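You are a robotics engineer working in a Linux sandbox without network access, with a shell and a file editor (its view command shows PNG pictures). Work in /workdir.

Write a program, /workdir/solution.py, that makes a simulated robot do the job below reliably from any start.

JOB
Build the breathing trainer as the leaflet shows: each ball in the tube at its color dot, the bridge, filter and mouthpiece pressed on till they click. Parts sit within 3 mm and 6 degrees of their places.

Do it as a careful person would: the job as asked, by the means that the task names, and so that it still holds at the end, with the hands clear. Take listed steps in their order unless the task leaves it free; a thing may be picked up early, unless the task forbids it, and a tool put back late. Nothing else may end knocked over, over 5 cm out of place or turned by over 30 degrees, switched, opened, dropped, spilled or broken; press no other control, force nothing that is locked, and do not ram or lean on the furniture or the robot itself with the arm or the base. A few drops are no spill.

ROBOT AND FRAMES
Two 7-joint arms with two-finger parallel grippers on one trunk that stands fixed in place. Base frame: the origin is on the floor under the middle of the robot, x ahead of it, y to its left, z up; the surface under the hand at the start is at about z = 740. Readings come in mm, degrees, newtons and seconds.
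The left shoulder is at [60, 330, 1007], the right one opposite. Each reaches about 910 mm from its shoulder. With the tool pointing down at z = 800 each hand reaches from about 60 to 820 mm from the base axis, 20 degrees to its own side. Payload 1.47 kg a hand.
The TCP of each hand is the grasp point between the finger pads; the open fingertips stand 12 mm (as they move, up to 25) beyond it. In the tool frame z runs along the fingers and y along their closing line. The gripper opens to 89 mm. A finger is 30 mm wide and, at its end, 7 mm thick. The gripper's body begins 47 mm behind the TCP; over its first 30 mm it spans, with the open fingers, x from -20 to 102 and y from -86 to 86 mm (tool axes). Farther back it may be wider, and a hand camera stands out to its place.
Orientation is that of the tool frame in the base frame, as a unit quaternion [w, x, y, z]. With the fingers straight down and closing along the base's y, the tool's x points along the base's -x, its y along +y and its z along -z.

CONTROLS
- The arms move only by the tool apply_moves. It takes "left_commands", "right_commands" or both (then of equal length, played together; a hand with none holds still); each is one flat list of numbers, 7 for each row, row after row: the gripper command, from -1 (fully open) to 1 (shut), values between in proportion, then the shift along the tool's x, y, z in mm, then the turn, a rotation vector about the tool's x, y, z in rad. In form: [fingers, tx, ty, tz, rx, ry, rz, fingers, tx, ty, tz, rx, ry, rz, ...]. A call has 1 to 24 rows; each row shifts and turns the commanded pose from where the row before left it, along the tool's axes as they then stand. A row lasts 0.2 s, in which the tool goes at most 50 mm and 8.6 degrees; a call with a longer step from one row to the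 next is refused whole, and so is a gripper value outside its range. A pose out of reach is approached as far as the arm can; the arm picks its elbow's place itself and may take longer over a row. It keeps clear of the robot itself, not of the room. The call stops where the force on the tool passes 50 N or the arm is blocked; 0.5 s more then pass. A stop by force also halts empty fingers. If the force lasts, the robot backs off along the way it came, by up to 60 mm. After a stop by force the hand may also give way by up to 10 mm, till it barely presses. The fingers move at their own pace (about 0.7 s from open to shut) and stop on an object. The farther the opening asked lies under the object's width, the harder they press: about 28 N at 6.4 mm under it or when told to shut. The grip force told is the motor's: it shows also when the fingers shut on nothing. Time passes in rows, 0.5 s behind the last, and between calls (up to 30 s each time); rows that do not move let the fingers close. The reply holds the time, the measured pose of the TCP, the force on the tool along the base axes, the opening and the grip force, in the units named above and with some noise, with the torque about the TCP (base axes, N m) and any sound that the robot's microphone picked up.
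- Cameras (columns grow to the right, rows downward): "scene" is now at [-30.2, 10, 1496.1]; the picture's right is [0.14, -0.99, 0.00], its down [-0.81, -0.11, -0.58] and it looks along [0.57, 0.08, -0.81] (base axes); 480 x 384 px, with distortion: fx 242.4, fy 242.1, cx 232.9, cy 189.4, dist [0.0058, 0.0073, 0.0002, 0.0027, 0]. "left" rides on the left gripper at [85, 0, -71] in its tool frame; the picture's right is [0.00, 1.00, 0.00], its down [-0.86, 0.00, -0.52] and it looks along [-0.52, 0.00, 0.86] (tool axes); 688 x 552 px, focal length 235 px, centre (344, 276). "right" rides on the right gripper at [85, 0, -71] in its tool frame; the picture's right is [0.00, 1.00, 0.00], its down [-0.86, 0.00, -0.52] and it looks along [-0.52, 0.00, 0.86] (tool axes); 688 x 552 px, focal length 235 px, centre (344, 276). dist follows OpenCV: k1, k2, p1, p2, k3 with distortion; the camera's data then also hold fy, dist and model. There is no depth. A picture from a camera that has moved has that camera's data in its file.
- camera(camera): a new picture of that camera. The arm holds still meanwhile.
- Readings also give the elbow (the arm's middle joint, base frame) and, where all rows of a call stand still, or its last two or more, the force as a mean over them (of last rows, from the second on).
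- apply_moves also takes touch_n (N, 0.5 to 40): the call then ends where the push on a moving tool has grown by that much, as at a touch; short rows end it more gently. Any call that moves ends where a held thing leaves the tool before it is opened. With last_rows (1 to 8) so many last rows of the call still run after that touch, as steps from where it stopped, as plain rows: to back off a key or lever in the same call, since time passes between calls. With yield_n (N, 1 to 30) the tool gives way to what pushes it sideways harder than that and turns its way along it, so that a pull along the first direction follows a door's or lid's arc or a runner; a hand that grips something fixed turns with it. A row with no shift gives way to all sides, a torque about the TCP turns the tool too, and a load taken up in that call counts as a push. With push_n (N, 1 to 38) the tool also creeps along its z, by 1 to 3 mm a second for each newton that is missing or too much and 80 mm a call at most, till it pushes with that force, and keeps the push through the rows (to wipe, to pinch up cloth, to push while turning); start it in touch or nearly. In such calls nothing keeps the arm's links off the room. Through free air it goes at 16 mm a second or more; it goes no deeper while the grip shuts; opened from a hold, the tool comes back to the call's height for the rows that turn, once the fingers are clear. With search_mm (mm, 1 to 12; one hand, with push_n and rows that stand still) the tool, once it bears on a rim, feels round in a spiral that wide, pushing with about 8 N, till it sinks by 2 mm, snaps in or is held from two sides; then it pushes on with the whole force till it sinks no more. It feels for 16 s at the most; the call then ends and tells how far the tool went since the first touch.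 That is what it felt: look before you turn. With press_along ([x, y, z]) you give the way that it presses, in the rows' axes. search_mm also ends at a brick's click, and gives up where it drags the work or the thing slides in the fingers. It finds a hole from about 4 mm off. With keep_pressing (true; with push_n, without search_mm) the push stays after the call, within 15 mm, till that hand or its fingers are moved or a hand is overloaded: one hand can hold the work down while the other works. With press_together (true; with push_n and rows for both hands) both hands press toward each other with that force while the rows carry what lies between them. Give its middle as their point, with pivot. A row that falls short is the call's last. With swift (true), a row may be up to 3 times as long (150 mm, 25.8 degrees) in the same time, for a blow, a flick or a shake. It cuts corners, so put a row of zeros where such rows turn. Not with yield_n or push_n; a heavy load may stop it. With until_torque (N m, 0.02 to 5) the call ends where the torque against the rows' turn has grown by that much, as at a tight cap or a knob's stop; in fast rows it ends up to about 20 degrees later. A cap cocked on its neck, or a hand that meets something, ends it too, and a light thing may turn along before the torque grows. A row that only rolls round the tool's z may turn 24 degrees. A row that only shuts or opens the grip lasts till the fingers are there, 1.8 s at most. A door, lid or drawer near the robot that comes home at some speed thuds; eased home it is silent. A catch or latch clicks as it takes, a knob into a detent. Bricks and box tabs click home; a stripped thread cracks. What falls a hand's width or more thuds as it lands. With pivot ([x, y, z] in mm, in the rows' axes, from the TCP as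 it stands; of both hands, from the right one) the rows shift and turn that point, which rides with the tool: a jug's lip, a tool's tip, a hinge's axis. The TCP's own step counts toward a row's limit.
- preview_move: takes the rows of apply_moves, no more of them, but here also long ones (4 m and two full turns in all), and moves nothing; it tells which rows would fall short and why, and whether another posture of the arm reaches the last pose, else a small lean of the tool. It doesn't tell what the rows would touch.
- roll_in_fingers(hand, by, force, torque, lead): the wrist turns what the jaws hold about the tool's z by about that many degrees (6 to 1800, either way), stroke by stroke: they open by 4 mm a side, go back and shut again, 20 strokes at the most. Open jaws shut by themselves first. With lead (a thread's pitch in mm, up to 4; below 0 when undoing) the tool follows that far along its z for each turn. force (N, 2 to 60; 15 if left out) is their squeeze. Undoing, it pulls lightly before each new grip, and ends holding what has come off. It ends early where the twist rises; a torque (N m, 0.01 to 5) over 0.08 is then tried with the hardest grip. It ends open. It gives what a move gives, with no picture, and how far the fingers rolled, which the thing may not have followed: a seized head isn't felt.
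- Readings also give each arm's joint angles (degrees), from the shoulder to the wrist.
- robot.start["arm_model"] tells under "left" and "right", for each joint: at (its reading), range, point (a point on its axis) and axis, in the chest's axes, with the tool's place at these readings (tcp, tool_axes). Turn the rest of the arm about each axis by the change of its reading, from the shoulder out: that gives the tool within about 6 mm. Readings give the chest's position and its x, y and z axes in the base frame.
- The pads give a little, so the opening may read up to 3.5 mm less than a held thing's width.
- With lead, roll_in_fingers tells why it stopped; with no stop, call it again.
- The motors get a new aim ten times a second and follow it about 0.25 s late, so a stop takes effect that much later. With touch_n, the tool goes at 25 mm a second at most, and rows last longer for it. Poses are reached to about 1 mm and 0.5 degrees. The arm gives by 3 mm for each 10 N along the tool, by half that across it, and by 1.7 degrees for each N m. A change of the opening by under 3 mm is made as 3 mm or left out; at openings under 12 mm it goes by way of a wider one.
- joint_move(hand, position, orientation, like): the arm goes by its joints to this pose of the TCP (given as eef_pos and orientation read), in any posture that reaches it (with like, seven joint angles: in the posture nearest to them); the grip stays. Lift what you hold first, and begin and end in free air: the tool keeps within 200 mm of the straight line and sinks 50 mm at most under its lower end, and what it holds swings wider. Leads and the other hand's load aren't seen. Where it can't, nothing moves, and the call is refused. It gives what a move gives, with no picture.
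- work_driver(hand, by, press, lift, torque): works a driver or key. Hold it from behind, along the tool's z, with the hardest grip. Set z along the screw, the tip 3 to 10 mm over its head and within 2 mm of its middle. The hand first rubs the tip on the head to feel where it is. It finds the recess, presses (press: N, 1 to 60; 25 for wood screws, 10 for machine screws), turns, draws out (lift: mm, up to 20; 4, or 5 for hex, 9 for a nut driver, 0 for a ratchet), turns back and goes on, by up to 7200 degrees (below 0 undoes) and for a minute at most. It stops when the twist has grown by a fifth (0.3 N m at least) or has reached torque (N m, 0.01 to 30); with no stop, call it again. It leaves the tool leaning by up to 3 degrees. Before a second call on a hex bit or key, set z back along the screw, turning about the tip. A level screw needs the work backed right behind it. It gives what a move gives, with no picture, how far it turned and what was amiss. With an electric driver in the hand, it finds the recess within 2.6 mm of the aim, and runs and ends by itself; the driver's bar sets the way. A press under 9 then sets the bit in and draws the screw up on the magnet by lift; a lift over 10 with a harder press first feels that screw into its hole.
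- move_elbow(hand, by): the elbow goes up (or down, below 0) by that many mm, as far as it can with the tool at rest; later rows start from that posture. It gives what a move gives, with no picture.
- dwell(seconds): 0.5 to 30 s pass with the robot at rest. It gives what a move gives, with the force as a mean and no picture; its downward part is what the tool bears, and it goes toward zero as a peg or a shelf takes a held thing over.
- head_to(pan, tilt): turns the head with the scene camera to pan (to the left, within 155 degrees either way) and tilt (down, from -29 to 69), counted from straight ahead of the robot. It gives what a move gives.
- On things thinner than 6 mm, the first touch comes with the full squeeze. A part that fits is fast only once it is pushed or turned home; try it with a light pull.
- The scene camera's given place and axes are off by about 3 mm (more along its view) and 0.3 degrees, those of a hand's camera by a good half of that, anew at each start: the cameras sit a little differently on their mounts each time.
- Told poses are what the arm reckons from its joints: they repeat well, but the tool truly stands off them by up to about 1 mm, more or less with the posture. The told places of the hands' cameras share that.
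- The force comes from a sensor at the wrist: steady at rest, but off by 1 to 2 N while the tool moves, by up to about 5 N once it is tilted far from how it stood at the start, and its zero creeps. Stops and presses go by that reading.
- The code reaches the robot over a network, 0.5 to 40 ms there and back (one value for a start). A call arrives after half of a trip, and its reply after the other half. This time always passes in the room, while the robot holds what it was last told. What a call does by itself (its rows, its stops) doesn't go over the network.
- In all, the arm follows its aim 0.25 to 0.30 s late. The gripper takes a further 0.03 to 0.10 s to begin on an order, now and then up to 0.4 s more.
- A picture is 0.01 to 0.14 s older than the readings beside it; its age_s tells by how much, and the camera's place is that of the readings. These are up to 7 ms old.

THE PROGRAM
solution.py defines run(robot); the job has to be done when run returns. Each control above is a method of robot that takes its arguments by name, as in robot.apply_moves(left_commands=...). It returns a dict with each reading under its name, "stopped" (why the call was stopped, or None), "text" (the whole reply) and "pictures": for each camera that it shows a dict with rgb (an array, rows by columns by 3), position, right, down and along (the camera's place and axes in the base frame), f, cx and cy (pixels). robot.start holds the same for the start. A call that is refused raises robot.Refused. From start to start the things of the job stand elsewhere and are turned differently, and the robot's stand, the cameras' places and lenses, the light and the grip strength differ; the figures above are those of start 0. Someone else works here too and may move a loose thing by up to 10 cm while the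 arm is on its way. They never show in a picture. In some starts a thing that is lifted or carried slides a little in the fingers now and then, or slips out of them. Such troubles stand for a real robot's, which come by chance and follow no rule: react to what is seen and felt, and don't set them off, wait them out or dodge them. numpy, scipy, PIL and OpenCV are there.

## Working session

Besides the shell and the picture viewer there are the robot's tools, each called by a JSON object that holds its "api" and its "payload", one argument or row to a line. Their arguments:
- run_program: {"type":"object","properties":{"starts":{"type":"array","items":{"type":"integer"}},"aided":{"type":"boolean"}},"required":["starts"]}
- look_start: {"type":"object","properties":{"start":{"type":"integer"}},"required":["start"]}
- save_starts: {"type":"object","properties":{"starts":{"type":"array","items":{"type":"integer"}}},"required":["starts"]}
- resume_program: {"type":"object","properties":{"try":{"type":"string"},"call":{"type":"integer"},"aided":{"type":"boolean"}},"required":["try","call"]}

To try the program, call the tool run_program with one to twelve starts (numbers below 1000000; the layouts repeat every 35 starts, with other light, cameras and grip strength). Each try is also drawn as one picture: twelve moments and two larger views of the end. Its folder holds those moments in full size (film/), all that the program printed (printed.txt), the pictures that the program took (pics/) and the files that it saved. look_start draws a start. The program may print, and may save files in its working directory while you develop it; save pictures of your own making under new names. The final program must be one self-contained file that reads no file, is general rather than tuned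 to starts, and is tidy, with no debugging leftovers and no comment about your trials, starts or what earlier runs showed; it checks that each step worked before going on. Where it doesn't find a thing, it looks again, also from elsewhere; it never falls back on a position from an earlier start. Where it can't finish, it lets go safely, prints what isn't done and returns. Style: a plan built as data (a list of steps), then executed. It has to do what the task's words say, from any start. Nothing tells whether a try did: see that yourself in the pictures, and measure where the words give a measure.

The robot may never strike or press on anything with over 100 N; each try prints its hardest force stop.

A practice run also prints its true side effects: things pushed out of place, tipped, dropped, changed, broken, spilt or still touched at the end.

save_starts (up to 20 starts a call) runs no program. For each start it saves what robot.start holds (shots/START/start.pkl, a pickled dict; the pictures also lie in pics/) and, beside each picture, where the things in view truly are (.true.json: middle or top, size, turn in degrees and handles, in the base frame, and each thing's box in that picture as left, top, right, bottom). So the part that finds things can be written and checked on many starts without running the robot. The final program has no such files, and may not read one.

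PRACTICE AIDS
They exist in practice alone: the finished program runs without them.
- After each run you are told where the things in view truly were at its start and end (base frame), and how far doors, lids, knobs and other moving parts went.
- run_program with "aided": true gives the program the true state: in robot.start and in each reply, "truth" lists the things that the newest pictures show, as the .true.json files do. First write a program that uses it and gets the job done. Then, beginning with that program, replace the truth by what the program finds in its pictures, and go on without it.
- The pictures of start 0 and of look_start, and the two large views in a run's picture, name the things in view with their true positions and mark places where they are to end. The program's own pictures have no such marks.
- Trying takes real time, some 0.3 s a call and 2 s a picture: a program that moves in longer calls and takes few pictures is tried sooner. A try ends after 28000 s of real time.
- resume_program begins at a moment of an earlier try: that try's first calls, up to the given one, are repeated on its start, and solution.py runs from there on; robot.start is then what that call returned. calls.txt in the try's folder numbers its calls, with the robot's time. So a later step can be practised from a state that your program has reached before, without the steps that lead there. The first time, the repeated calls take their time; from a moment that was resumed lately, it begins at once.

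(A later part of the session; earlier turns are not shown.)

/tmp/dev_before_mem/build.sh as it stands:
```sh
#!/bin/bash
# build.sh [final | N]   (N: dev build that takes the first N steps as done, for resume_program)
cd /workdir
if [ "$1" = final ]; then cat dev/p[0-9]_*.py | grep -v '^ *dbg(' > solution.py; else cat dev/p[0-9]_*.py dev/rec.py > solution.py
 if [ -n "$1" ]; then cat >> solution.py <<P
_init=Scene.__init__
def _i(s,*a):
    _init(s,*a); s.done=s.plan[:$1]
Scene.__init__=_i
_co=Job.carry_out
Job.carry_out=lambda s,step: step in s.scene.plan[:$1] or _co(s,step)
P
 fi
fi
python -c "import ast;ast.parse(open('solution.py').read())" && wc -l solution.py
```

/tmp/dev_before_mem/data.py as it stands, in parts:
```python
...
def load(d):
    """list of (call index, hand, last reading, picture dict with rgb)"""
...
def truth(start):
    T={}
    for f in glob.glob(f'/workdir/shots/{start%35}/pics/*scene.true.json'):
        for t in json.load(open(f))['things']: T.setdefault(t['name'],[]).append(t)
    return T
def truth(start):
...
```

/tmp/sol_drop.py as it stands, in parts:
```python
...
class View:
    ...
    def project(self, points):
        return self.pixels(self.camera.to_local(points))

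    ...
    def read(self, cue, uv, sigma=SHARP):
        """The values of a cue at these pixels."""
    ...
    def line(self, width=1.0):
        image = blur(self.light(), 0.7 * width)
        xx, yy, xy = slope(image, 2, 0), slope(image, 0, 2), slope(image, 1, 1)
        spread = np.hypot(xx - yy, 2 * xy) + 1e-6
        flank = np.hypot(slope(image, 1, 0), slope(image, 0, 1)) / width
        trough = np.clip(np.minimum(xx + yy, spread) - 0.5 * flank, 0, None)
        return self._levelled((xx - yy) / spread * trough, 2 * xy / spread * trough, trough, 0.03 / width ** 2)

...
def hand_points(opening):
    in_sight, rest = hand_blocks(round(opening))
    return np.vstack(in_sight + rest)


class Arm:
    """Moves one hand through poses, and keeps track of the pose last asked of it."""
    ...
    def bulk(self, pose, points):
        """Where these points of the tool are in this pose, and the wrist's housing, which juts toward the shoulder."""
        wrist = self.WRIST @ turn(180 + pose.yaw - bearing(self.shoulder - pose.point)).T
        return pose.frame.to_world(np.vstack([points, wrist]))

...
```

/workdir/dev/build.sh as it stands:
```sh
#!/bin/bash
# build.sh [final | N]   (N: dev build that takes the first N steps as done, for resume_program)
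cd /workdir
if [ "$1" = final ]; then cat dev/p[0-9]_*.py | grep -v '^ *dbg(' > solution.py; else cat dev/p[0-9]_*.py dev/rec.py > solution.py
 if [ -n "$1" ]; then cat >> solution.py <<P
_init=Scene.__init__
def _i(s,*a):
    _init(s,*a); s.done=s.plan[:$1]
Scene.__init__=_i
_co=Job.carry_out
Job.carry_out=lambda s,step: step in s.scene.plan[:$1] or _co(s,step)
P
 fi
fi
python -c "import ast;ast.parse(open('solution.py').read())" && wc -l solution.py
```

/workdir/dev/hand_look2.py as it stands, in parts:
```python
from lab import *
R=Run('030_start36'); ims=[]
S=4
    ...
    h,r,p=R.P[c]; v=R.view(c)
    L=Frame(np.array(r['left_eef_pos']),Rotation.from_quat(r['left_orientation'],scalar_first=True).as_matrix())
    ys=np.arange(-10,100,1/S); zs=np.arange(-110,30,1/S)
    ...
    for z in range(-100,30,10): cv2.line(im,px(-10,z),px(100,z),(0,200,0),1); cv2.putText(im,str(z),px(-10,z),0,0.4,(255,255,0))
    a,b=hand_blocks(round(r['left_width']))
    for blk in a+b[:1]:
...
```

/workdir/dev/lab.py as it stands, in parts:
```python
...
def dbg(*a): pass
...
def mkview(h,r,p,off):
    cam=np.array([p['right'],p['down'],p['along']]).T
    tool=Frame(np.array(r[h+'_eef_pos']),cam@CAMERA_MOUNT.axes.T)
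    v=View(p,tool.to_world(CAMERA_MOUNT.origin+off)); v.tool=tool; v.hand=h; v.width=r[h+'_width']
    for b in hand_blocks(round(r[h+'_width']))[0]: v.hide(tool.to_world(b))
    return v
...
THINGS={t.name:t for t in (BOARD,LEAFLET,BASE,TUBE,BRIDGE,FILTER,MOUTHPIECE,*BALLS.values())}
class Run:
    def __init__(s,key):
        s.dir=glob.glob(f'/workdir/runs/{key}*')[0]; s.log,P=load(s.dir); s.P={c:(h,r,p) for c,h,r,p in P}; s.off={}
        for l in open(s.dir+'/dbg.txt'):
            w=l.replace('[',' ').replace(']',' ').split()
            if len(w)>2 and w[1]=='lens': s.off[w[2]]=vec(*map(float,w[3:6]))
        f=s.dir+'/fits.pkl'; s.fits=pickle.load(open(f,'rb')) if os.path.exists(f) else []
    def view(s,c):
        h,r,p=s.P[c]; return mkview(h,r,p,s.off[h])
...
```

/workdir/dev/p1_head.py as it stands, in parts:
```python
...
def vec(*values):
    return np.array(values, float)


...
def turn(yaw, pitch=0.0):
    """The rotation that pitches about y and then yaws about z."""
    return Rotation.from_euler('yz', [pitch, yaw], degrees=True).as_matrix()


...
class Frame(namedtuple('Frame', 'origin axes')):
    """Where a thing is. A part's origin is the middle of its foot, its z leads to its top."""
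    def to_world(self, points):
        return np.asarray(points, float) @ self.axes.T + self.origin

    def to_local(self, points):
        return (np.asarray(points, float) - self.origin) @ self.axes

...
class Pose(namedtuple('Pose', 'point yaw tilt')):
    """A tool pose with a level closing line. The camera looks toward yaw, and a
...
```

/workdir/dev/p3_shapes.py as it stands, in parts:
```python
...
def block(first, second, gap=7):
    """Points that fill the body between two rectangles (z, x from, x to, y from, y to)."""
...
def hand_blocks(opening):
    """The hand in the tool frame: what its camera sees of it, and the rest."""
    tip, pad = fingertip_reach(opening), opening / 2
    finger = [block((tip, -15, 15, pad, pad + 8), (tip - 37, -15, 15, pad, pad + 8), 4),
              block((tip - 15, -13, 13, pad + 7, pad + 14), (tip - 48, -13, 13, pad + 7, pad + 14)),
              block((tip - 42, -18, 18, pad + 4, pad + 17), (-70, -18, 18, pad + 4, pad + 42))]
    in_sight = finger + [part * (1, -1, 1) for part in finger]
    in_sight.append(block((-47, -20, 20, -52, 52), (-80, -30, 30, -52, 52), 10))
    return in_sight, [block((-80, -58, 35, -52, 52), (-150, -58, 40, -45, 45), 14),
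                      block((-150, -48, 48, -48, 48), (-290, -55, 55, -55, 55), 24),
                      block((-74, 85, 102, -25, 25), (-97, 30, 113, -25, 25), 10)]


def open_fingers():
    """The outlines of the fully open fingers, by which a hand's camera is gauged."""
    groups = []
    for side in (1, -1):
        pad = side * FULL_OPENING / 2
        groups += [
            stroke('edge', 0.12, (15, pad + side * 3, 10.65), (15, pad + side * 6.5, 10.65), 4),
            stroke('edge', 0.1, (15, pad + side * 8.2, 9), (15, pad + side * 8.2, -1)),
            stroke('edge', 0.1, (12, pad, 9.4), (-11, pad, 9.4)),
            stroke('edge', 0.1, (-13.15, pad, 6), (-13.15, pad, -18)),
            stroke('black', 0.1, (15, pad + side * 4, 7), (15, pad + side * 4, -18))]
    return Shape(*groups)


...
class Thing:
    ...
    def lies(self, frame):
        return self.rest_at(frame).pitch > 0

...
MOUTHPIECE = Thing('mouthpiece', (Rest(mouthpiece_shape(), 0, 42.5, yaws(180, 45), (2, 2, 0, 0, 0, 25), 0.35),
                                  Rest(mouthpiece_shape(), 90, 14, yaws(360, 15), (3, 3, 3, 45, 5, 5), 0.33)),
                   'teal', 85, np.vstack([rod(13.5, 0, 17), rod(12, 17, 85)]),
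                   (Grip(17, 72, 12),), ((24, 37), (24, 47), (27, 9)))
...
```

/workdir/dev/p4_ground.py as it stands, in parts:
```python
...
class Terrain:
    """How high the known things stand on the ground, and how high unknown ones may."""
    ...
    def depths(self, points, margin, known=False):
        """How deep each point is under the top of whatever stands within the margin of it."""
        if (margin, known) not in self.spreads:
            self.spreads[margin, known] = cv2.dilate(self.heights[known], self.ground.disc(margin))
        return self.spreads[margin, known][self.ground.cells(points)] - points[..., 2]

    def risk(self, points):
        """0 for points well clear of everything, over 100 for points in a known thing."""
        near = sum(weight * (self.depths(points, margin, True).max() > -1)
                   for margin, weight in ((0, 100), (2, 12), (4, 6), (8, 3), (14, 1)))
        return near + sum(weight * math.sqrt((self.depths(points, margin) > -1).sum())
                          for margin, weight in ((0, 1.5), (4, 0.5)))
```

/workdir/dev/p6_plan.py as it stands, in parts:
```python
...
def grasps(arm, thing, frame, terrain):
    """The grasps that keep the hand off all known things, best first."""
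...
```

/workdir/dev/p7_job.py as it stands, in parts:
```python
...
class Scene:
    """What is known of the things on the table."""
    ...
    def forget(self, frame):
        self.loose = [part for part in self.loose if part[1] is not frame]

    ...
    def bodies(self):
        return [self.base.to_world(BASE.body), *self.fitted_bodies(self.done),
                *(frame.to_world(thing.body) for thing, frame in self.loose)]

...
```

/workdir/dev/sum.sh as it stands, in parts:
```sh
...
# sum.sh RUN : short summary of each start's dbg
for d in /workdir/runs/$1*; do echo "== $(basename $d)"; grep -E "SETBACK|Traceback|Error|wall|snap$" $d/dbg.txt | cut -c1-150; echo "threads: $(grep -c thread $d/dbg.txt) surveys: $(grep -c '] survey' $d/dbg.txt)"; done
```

View /tmp/m.png

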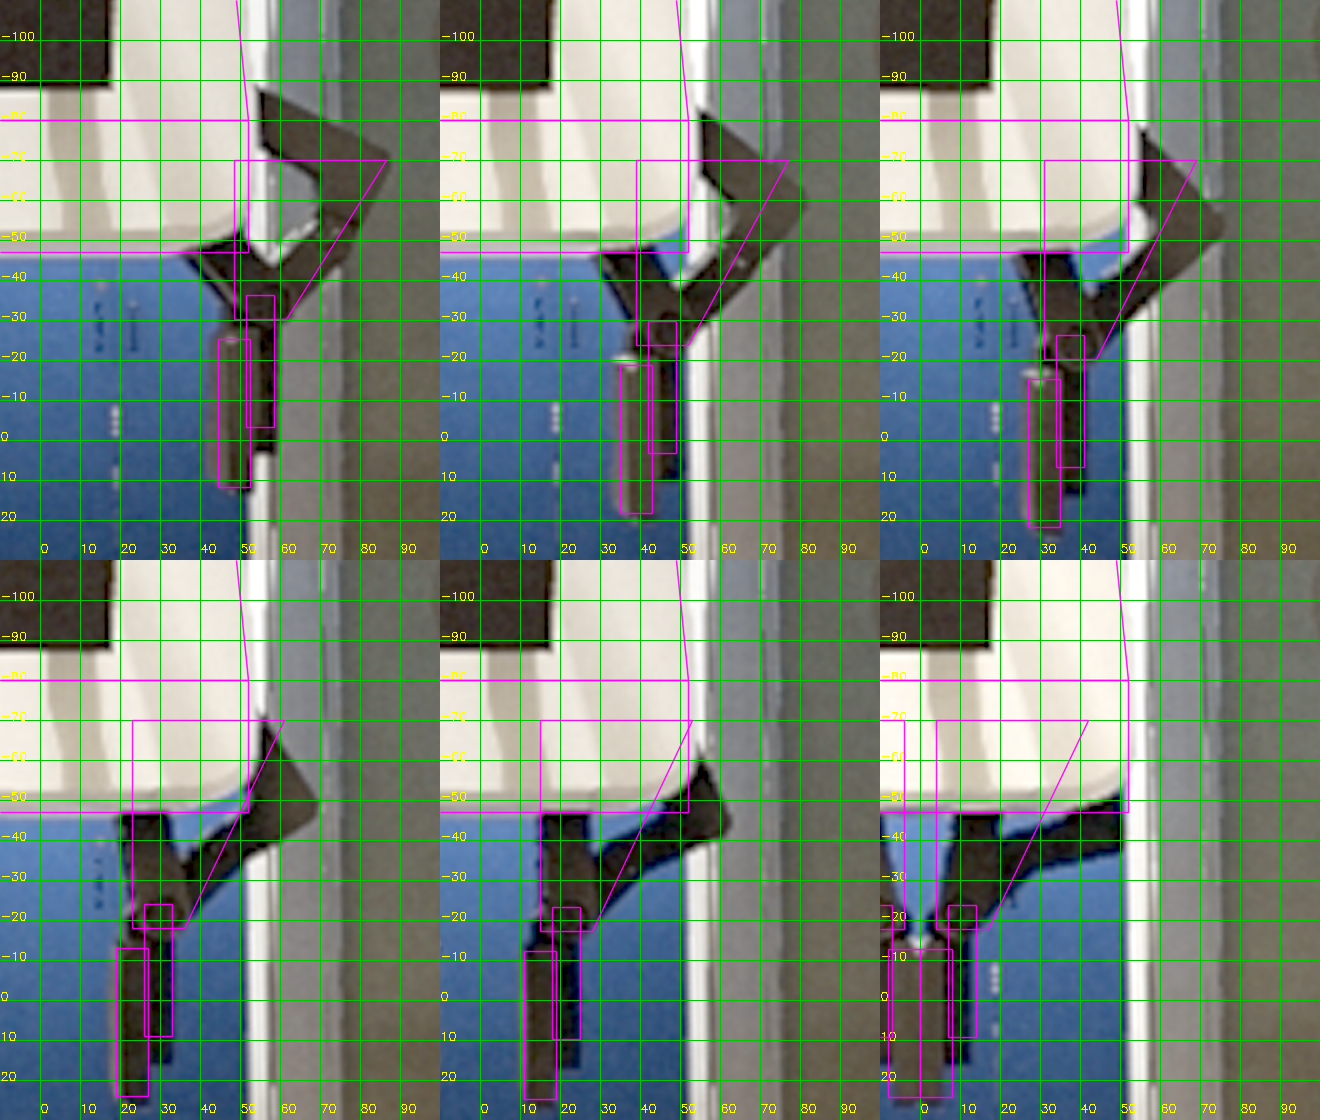

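```bash
cd /workdir/dev && cp p3_shapes.py /tmp/p3_old.py && python - <<'E'
s=open('p3_shapes.py').read()
old='''              block((tip - 42, -18, 18, pad + 4, pad + 17), (-70, -18, 18, pad + 4, pad + 42))]
'''
new='''              block((tip - 42, -18, 18, pad + 4, pad + 17), (-70, -18, 18, pad + 4, pad + 42)),
              block((tip - 42, -9, 9, pad + 7, pad + 17), (-38 - 0.48 * pad, -9, 9, 45, 54 + 0.78 * pad))]
'''
assert old in s
s=s.replace(old,new)
old='''block((tip - 15, -13, 13, pad + 7, pad + 14), (tip - 48'''
assert old in s
open('p3_shapes.py','w').write(s)
E
cd /workdir; tail -12 dev/data.py; dev/py - <<'E' 2>&1 | head -30
import sys; sys.path.insert(0,'/workdir/dev')
from lab import *
T=truth(24)
for k,v in T.items(): print(k,v[0] if isinstance(v,list) else v)
E
```

```text
    seen={}
    for f in glob.glob(f'/workdir/shots/{start%35}/pics/*.true.json'):
        for t in json.load(open(f))['things']: seen[t['name'],tuple(t['centre'])]=t
    for d in glob.glob(f'/workdir/runs/008_start*'):
        if int(d.split('start')[1])%35==start%35:
            for n,k,r in pickle.load(open(d+'/rec.pkl','rb')):
                if isinstance(r,dict):
                    for t in r.get('truth',[]):
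                        if not any(a==t['name'] and np.linalg.norm(np.subtract(c,t['centre']))<8 for a,c in seen): seen[t['name'],tuple(t['centre'])]=t
    T={}
    for (n,c),t in seen.items(): T.setdefault(n,[]).append(t)
    return T
air tube {'name': 'air tube', 'centre': [634.0, 59.0, 754.0], 'size': [28.0, 28.0, 105.0], 'yaw': -92.0, 'tilt': 90, 'foot_top_z': [735.0, 773.0], 'box': [292, 296, 307, 339]}
float ball {'name': 'float ball', 'centre': [377.0, -289.0, 760.0], 'size': [22.0, 22.0, 22.0], 'yaw': -123.0, 'tilt': 0, 'foot_top_z': [749.0, 771.0], 'box': [69, 197, 88, 211]}
top bridge {'name': 'top bridge', 'centre': [355.0, -10.0, 759.0], 'size': [136.0, 32.0, 21.0], 'yaw': -90.0, 'tilt': 0, 'foot_top_z': [749.0, 770.0], 'box': [194, 181, 283, 202]}
air filter {'name': 'air filter', 'centre': [455.0, -170.0, 768.0], 'size': [46.0, 46.0, 39.0], 'yaw': -90.0, 'tilt': 0, 'foot_top_z': [749.0, 788.0], 'box': [148, 236, 178, 261]}
hose mouthpiece {'name': 'hose mouthpiece', 'centre': [608.0, -197.0, 758.0], 'size': [27.0, 27.0, 85.0], 'yaw': 37.0, 'tilt': 97, 'foot_top_z': [739.0, 777.0], 'box': [158, 294, 203, 324]}
trainer base {'name': 'trainer base', 'centre': [458.0, -30.0, 809.0], 'size': [152.0, 88.0, 121.0], 'yaw': -90.0, 'tilt': 0, 'foot_top_z': [749.0, 870.0], 'box': [194, 224, 286, 299]}
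trainer kit board {'name': 'trainer kit board', 'centre': [440.0, -30.0, 750.0], 'size': [520.0, 270.0, 21.0], 'yaw': -90.0, 'tilt': 0, 'foot_top_z': [740.0, 761.0], 'box': [58, 155, 389, 296]}
day cup {'name': 'day cup', 'centre': [510.0, -424.0, 755.0], 'size': [38.0, 38.0, 30.0], 'yaw': -90.0, 'tilt': 0, 'foot_top_z': [740.0, 770.0]}
timer battery {'name': 'timer battery', 'centre': [660.0, -417.0, 769.0], 'size': [14.0, 14.0, 50.0], 'yaw': -90.0, 'tilt': 0, 'foot_top_z': [744.0, 794.0]}
breathing trainer leaflet {'name': 'breathing trainer leaflet', 'centre': [812.0, 50.0, 873.0], 'size': [420.0, 193.0, 265.0], 'yaw': -99.0, 'tilt': 0, 'foot_top_z': [740.0, 1005.0]}
battery block {'name': 'battery block', 'centre': [660.0, -440.0, 749.0], 'size': [90.0, 44.0, 18.0], 'yaw': -90.0, 'tilt': 0, 'foot_top_z': [740.0, 758.0]}
```

```bash
cd /workdir && cat > dev/t_knuckle.py <<'E'
from lab import *
import re,ast,types
new_blocks=hand_blocks
ns=dict(globals()); exec(open('/tmp/p3_old.py').read().split('def open_fingers')[0],ns); old_blocks=ns['hand_blocks']
rob=types.SimpleNamespace(start={}); arms=[Arm(rob,'left'),Arm(rob,'right')]
seen=set(); part=int(sys.argv[1])
for d in sorted(glob.glob('/workdir/runs/0[12]*'))[::-1]:
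    st=int(d.split('start')[1]); 
    if st%35 in seen or st%35%2!=part or not os.path.exists(d+'/fits.pkl') or not os.path.exists(d+'/dbg.txt') or 300<=st<=305: continue
    L=open(d+'/dbg.txt').read().splitlines(); F=pickle.load(open(d+'/fits.pkl','rb'))
    S=[l for l in L if '] survey' in l]; S=[l for l in S if len(ast.literal_eval(l.split('survey ')[1]))==9]
    if not S: continue
    seen.add(st%35); c=int(S[0][1:S[0].index(']')]); things=ast.literal_eval(S[0].split('survey ')[1])
    best=lambda n,p=None: max((f for f in F if f[0]<=c and f[1]==n and (p is None or np.linalg.norm(Frame(*f[5]).to_world(THINGS[n].middle)-p)<1.5)),key=lambda f:(f[0],f[6]))
    txt=[]
    for blocks in (old_blocks,new_blocks):
        hand_blocks=blocks; hand_points.cache_clear()
        sc=Scene(Frame(*best('base')[5]),Frame(*best('board')[5]),None); sc.ground.bare[:]=True
        sc.loose=[(THINGS[n],Frame(*best(n,p)[5])) for n,p,_ in things]; out=[]
        def cost(thing,frame):
            sc.forget(frame); t=Terrain(sc.ground,sc.bodies(),0)
            G=[g for a in arms for g in grasps(a,thing,frame,t)[:1]]
            out.append(f"{thing.name[0]}{'_' if thing.lies(frame) else ''}{min([g.cost for g in G]+[999]):.0f}")
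        for thing,frame in list(sc.loose):
            if thing.lies(frame): cost(thing,frame)
        for step in sc.plan:
            P=[f for t,f in sc.loose if t is step.thing]
            if P: cost(step.thing,min(P,key=lambda f:np.linalg.norm(f.origin-sc.base.origin)))
            sc.done.append(step)
        txt.append(out)
    print(st%35,' '.join(a if a==b else f'[{a}>{b}]' for a,b in zip(*txt)),flush=True)
E
(dev/py dev/t_knuckle.py 0 > /tmp/a0.txt 2>&1 & dev/py dev/t_knuckle.py 1 > /tmp/a1.txt 2>&1; wait; cat /tmp/a0.txt /tmp/a1.txt | sort -n)
```

```text
0 m_0 t0 t0 t0 r0 y0 g0 b0 f1
1 m_1 t0 t0 t0 r0 y0 g10 b0 f0
2 m_0 t0 t0 t0 r0 y0 g10 b0 f0
3 t0 t0 t0 r0 y0 g1 b0 f0 m0
4 m_0 t0 t0 t0 r0 y10 g10 b0 f0
5 m_31 t0 t0 t0 r0 y0 g0 b0 f0
6 m_1 t0 t0 t0 r10 y0 g0 b0 f0
7 m_0 t0 t0 t0 r0 y0 g10 b0 f0
8 m_20 t0 t0 t0 r0 y0 g1 b0 f2
9 m_1 t0 t0 t0 r0 y0 g0 b0 f0
10 m_2 t0 t0 t0 r0 y0 g0 b0 f0
11 m_1 t0 t0 t0 r10 y19 g0 b0 f0
12 m_1 t0 t0 t0 r0 y0 g0 b0 f0
13 m_2 t0 t0 t0 r10 y0 g0 b0 f0
14 m_1 t0 t0 t0 r0 y0 g0 b1 f0
15 m_1 t0 t0 t0 r0 y0 g0 b0 f0
16 m_1 t0 t0 t0 r10 y7 g0 b1 f2
17 m_19 t0 t0 t0 r0 y0 g19 b0 f0
18 m_0 t0 t0 t0 r0 y0 g0 b1 f2
19 t0 t0 t0 r0 y0 g0 b0 f0 m0
20 m_2 t0 t0 t0 r0 y0 g0 b1 f0
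21 m_19 t0 t0 t0 r0 y0 g0 b1 f0
22 m_1 t0 t0 t0 r7 y0 g0 b0 f0
23 m_6 t0 t0 t0 r10 y0 g0 b0 f0
24 m_31 t_12 t0 t0 r0 y0 g0 b1 f0
25 m_2 t0 t0 t0 r10 y0 g0 b0 f0
26 m_2 t0 t0 t0 r10 y0 g0 b1 f0
27 m_10 t_23 t0 t0 r0 y0 g10 b1 f0
28 m_1 t0 t0 t0 r0 y0 g0 b0 f0
29 m_43 t0 t0 t0 r0 y0 g0 b0 f0
30 m_0 t0 t0 t0 r0 y0 g0 b0 f1
31 m_1 t_1 t0 t0 r0 y0 g0 b1 f0
32 m_1 t0 t0 t0 r0 y0 g0 b0 f0
33 m_3 t0 t0 t0 r0 y0 g0 b1 f1
34 m_18 t0 t0 t0 r0 y0 g0 b0 f0
```

```bash
cd /workdir && sed -i 's/hand_blocks=blocks; hand_points.cache_clear()/sys.modules["lab"].hand_blocks=blocks; hand_points.cache_clear()/' dev/t_knuckle.py && (dev/py dev/t_knuckle.py 0 > /tmp/a0.txt 2>&1 & dev/py dev/t_knuckle.py 1 > /tmp/a1.txt 2>&1; wait; cat /tmp/a0.txt /tmp/a1.txt | sort -n | grep '\[')
```

```text
(no output)
```

```bash
cd /workdir && dev/py - <<'E'
import sys; sys.path.insert(0,'/workdir/dev')
from lab import *
import lab,types
new_blocks=hand_blocks
ns=dict(vars(lab)); exec(open('/tmp/p3_old.py').read().split('def open_fingers')[0],ns); old_blocks=ns['hand_blocks']
arm=Arm(types.SimpleNamespace(start={}),'right')
for base,mp,pose,op,stop in (((461,-27.1,749,.8),(423,-213,749),Pose(vec(463.9,-168.7,779.8),-180,22),54,819),((409,17.8,749,0),(389.8,-205.3,749),Pose(vec(400.5,-121,779.8),0,22),62,782)):
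  for blocks in (old_blocks,new_blocks):
    lab.hand_blocks=blocks; hand_points.cache_clear()
    sc=Scene(Frame(vec(*base[:3]),turn(base[3])),Frame(vec(base[0]-18,base[1],749),np.eye(3)),None); sc.ground.bare[:]=True
    sc.done=sc.plan[:7]; sc.loose=[(MOUTHPIECE,Frame(vec(*mp),np.eye(3)))]
    t=Terrain(sc.ground,sc.bodies(),0); P=arm.bulk(pose,hand_points(op))
    print(round(t.risk(P),1),'first touch at TCP z',[round(pose.point[2]+t.depths(P,m,True).max()) for m in (0,2,4)],'stopped about',stop)
E
```

```text
4.0 first touch at TCP z [775, 775, 775] stopped about 819
126.0 first touch at TCP z [840, 840, 840] stopped about 819
4.0 first touch at TCP z [774, 774, 774] stopped about 782
126.4 first touch at TCP z [787, 790, 792] stopped about 782
```

```bash
cd /workdir && cat > dev/hand_look3.py <<'E'
from lab import *
R=Run('030_start36'); ims=[]
S=5
for c,yy in ((41,58),(45,33),(45,0)):
    h,r,p=R.P[c]; v=R.view(c)
    L=Frame(np.array(r['left_eef_pos']),Rotation.from_quat(r['left_orientation'],scalar_first=True).as_matrix())
    sgn=np.sign(L.to_local(v.camera[0] if not isinstance(v.camera,Frame) else v.camera.origin)[1])
    x0,x1,z0,z1=(-40,40,-100,30) if yy else (-80,120,-170,30)
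    S=5 if yy else 3.25
    xs=np.arange(x0,x1,1/S); zs=np.arange(z0,z1,1/S)
    G=np.stack(np.broadcast_arrays(xs[None,:],sgn*yy,zs[:,None]),-1)
    uv=v.project(L.to_world(G)).astype(np.float32)
    im=cv2.remap(p['rgb'],uv,None,cv2.INTER_CUBIC); im=(255*(im/255.)**0.45).astype(np.uint8)
    px=lambda y,z:(int((y-x0)*S),int((z-z0)*S))
    g=10 if yy else 20
    for y in range(x0,x1,g): cv2.line(im,px(y,z0),px(y,30),(0,200,0),1); cv2.putText(im,str(y),px(y,28),0,0.4,(255,255,0))
    for z in range(z0,30,g): cv2.line(im,px(x0,z),px(x1,z),(0,200,0),1); cv2.putText(im,str(z),px(x0,z),0,0.4,(255,255,0))
    a,b=hand_blocks(round(r['left_width']))
    for blk in (a[1:2] if yy else a[-1:]+b):
        cv2.polylines(im,[cv2.convexHull(np.array([px(x,z) for x,y,z in blk],np.int32))],True,(255,0,255),1,cv2.LINE_AA)
    ims.append(im[:650])
Image.fromarray(np.hstack(ims)).save('/tmp/m.png')
E
dev/py dev/hand_look3.py
```

```text
(no output)
```

View /tmp/m.png

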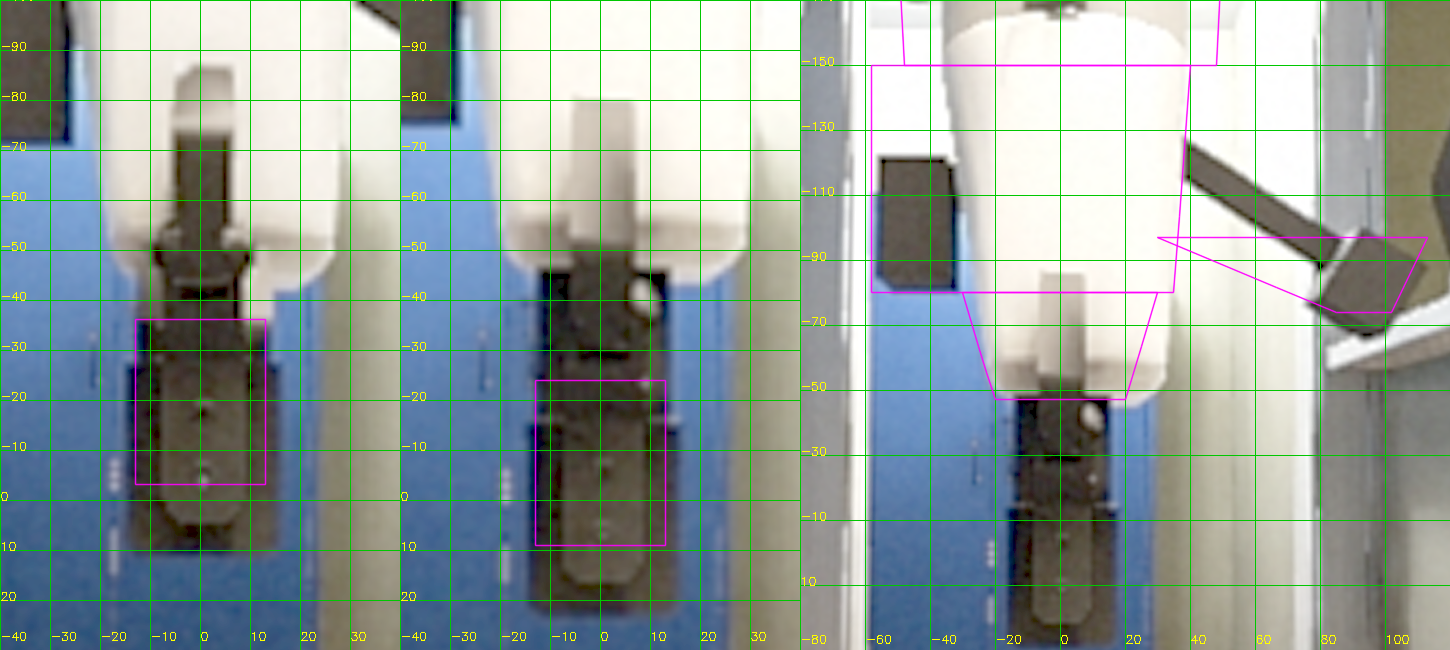

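```bash
cd /workdir/dev && python - <<'E'
s=open('p3_shapes.py').read()
for old,new in (("block((tip - 15, -13, 13, pad + 7, pad + 14), (tip - 48","block((tip - 8, -7, 7, pad + 7, pad + 14), (tip - 48"),
                ("block((-47, -20, 20, -52, 52), (-80, -30, 30, -52, 52), 10)","block((-47, -20, 25, -52, 52), (-80, -30, 30, -52, 52), 10)"),
                ("block((-74, 85, 102, -25, 25), (-97, 30, 113, -25, 25), 10)","block((-68, 80, 100, -25, 25), (-97, 30, 113, -25, 25), 10)")):
    assert old in s; s=s.replace(old,new)
open('p3_shapes.py','w').write(s)
E
cd /workdir; (dev/py dev/t_knuckle.py 0 > /tmp/a0.txt 2>&1 & dev/py dev/t_knuckle.py 1 > /tmp/a1.txt 2>&1; wait; cat /tmp/a0.txt /tmp/a1.txt | sort -n | grep -E '\[|rror'); sed -n 1,75p dev/p2_vision.py
```

```text
0 [m_0>m_1] t0 t0 t0 r0 y0 g0 [b0>b1] f1
1 m_1 t0 t0 t0 r0 y0 g10 [b0>b1] f0
4 [m_0>m_1] t0 t0 t0 r0 y10 g10 b0 f0
8 m_20 t0 t0 t0 r0 y0 [g1>g0] b0 f2
27 [m_10>m_9] t_23 t0 t0 r0 y0 g10 b1 f0
31 m_1 t_1 t0 t0 r0 y0 g0 [b1>b2] f0


# ------------------------------------------------------------------ pictures

Colour = namedtuple('Colour', 'hue spread faint full strongest', defaults=(9,))
COLOURS = {
    'red': Colour(-151, 22, 0.35, 0.8),
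    'yellow': Colour(156, 13, 0.35, 0.7),
    'green': Colour(90, 25, 0.2, 0.55),
    'blue': Colour(-16, 28, 0.12, 0.35),
    'teal': Colour(9, 15, 0.08, 0.24, 0.8),
}
SHARP, SOFT = 0.0, 1.8      # blur of the cues in pixels: for measuring, for searching


def ramp(value, low, high):
    return np.clip((value - low) / (high - low), 0, 1)


def blur(image, sigma):
    return cv2.GaussianBlur(image, (0, 0), sigma) if sigma else image


def slope(image, dx, dy):
    return cv2.Sobel(image, -1, dx, dy, scale=1 / 8 if dx + dy == 1 else 1 / 4)


def colour_cast(rgb):
    """How strongly red, green and blue show in a picture's greys."""
    top = rgb.max(2)
    greys = rgb[(top > 60) & (top < 250) & (rgb.min(2) > 0.6 * top)]
    return np.median(greys / greys.mean(1, keepdims=True), axis=0) if len(greys) else np.ones(3)


class View:
    """A picture, the frame of its camera (x right, y down) and maps of cues drawn from it.

    A plain cue tells how well a pixel fits a colour. The cues 'edge' and 'line' have
    a direction, kept as the cosine and sine of twice the angle of their normal.
    """

    ZERO, ONE = 128, 70     # to save memory, the maps are kept in bytes

    def __init__(self, picture, origin):
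        self.camera = Frame(np.asarray(origin, float), np.array(
            [picture['right'], picture['down'], picture['along']], float).T)
        self.focal = vec(picture['f'], picture.get('fy', picture['f']))
        self.centre = vec(picture['cx'], picture['cy']) - 0.5
        rgb = picture['rgb']
        if 'dist' in picture:
            lens = np.diag([*self.focal, 1])
            lens[:2, 2] = self.centre
            rgb = cv2.undistort(rgb, lens, np.array(picture['dist'], float))
        self.raw, self.cast = rgb, colour_cast(rgb).astype(np.float32)
        self.clear = np.ones(rgb.shape[:2], np.float32)
        self.maps = {}

    def pixels(self, seen):
        """Pixels of points given in the camera's frame."""
        uv = seen[..., :2] / np.maximum(seen[..., 2:], 1) * self.focal + self.centre
        return np.clip(uv, -1e4, 1e4).astype(np.float32)

    def project(self, points):
        return self.pixels(self.camera.to_local(points))

    def hull(self, points):
        return cv2.convexHull(self.project(points).round().astype(np.int32))

    def hide(self, points, clear=0):
        """Leave out what lies behind the hull of these points, or take it in again."""
        hull = self.hull(points)
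        cv2.fillConvexPoly(self.clear, hull, clear)
        cv2.polylines(self.clear, [hull], True, clear, 5)

    @staticmethod
```

```bash
cd /workdir
sed -n 15,34p dev/p3_shapes.py; dev/build.sh
```

```text
    """Points that fill the body between two rectangles (z, x from, x to, y from, y to)."""
    points = []
    for z, *sides in np.linspace(first, second, 2 + int(abs(first[0] - second[0]) / gap)):
        xs, ys = (np.linspace(a, b, 2 + int(abs(b - a) / gap)) for a, b in (sides[:2], sides[2:]))
        points += [(x, y, z) for x in xs for y in ys]
    return np.array(points)


@lru_cache
def hand_blocks(opening):
    """The hand in the tool frame: what its camera sees of it, and the rest."""
    tip, pad = fingertip_reach(opening), opening / 2
    finger = [block((tip, -15, 15, pad, pad + 8), (tip - 37, -15, 15, pad, pad + 8), 4),
              block((tip - 8, -7, 7, pad + 7, pad + 14), (tip - 48, -13, 13, pad + 7, pad + 14)),
              block((tip - 42, -18, 18, pad + 4, pad + 17), (-70, -18, 18, pad + 4, pad + 42)),
              block((tip - 42, -9, 9, pad + 7, pad + 17), (-38 - 0.48 * pad, -9, 9, 45, 54 + 0.78 * pad))]
    in_sight = finger + [part * (1, -1, 1) for part in finger]
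    in_sight.append(block((-47, -20, 25, -52, 52), (-80, -30, 30, -52, 52), 10))
    return in_sight, [block((-80, -58, 35, -52, 52), (-150, -58, 40, -45, 45), 14),
                      block((-150, -48, 48, -48, 48), (-290, -55, 55, -55, 55), 24),
1749 solution.py
```

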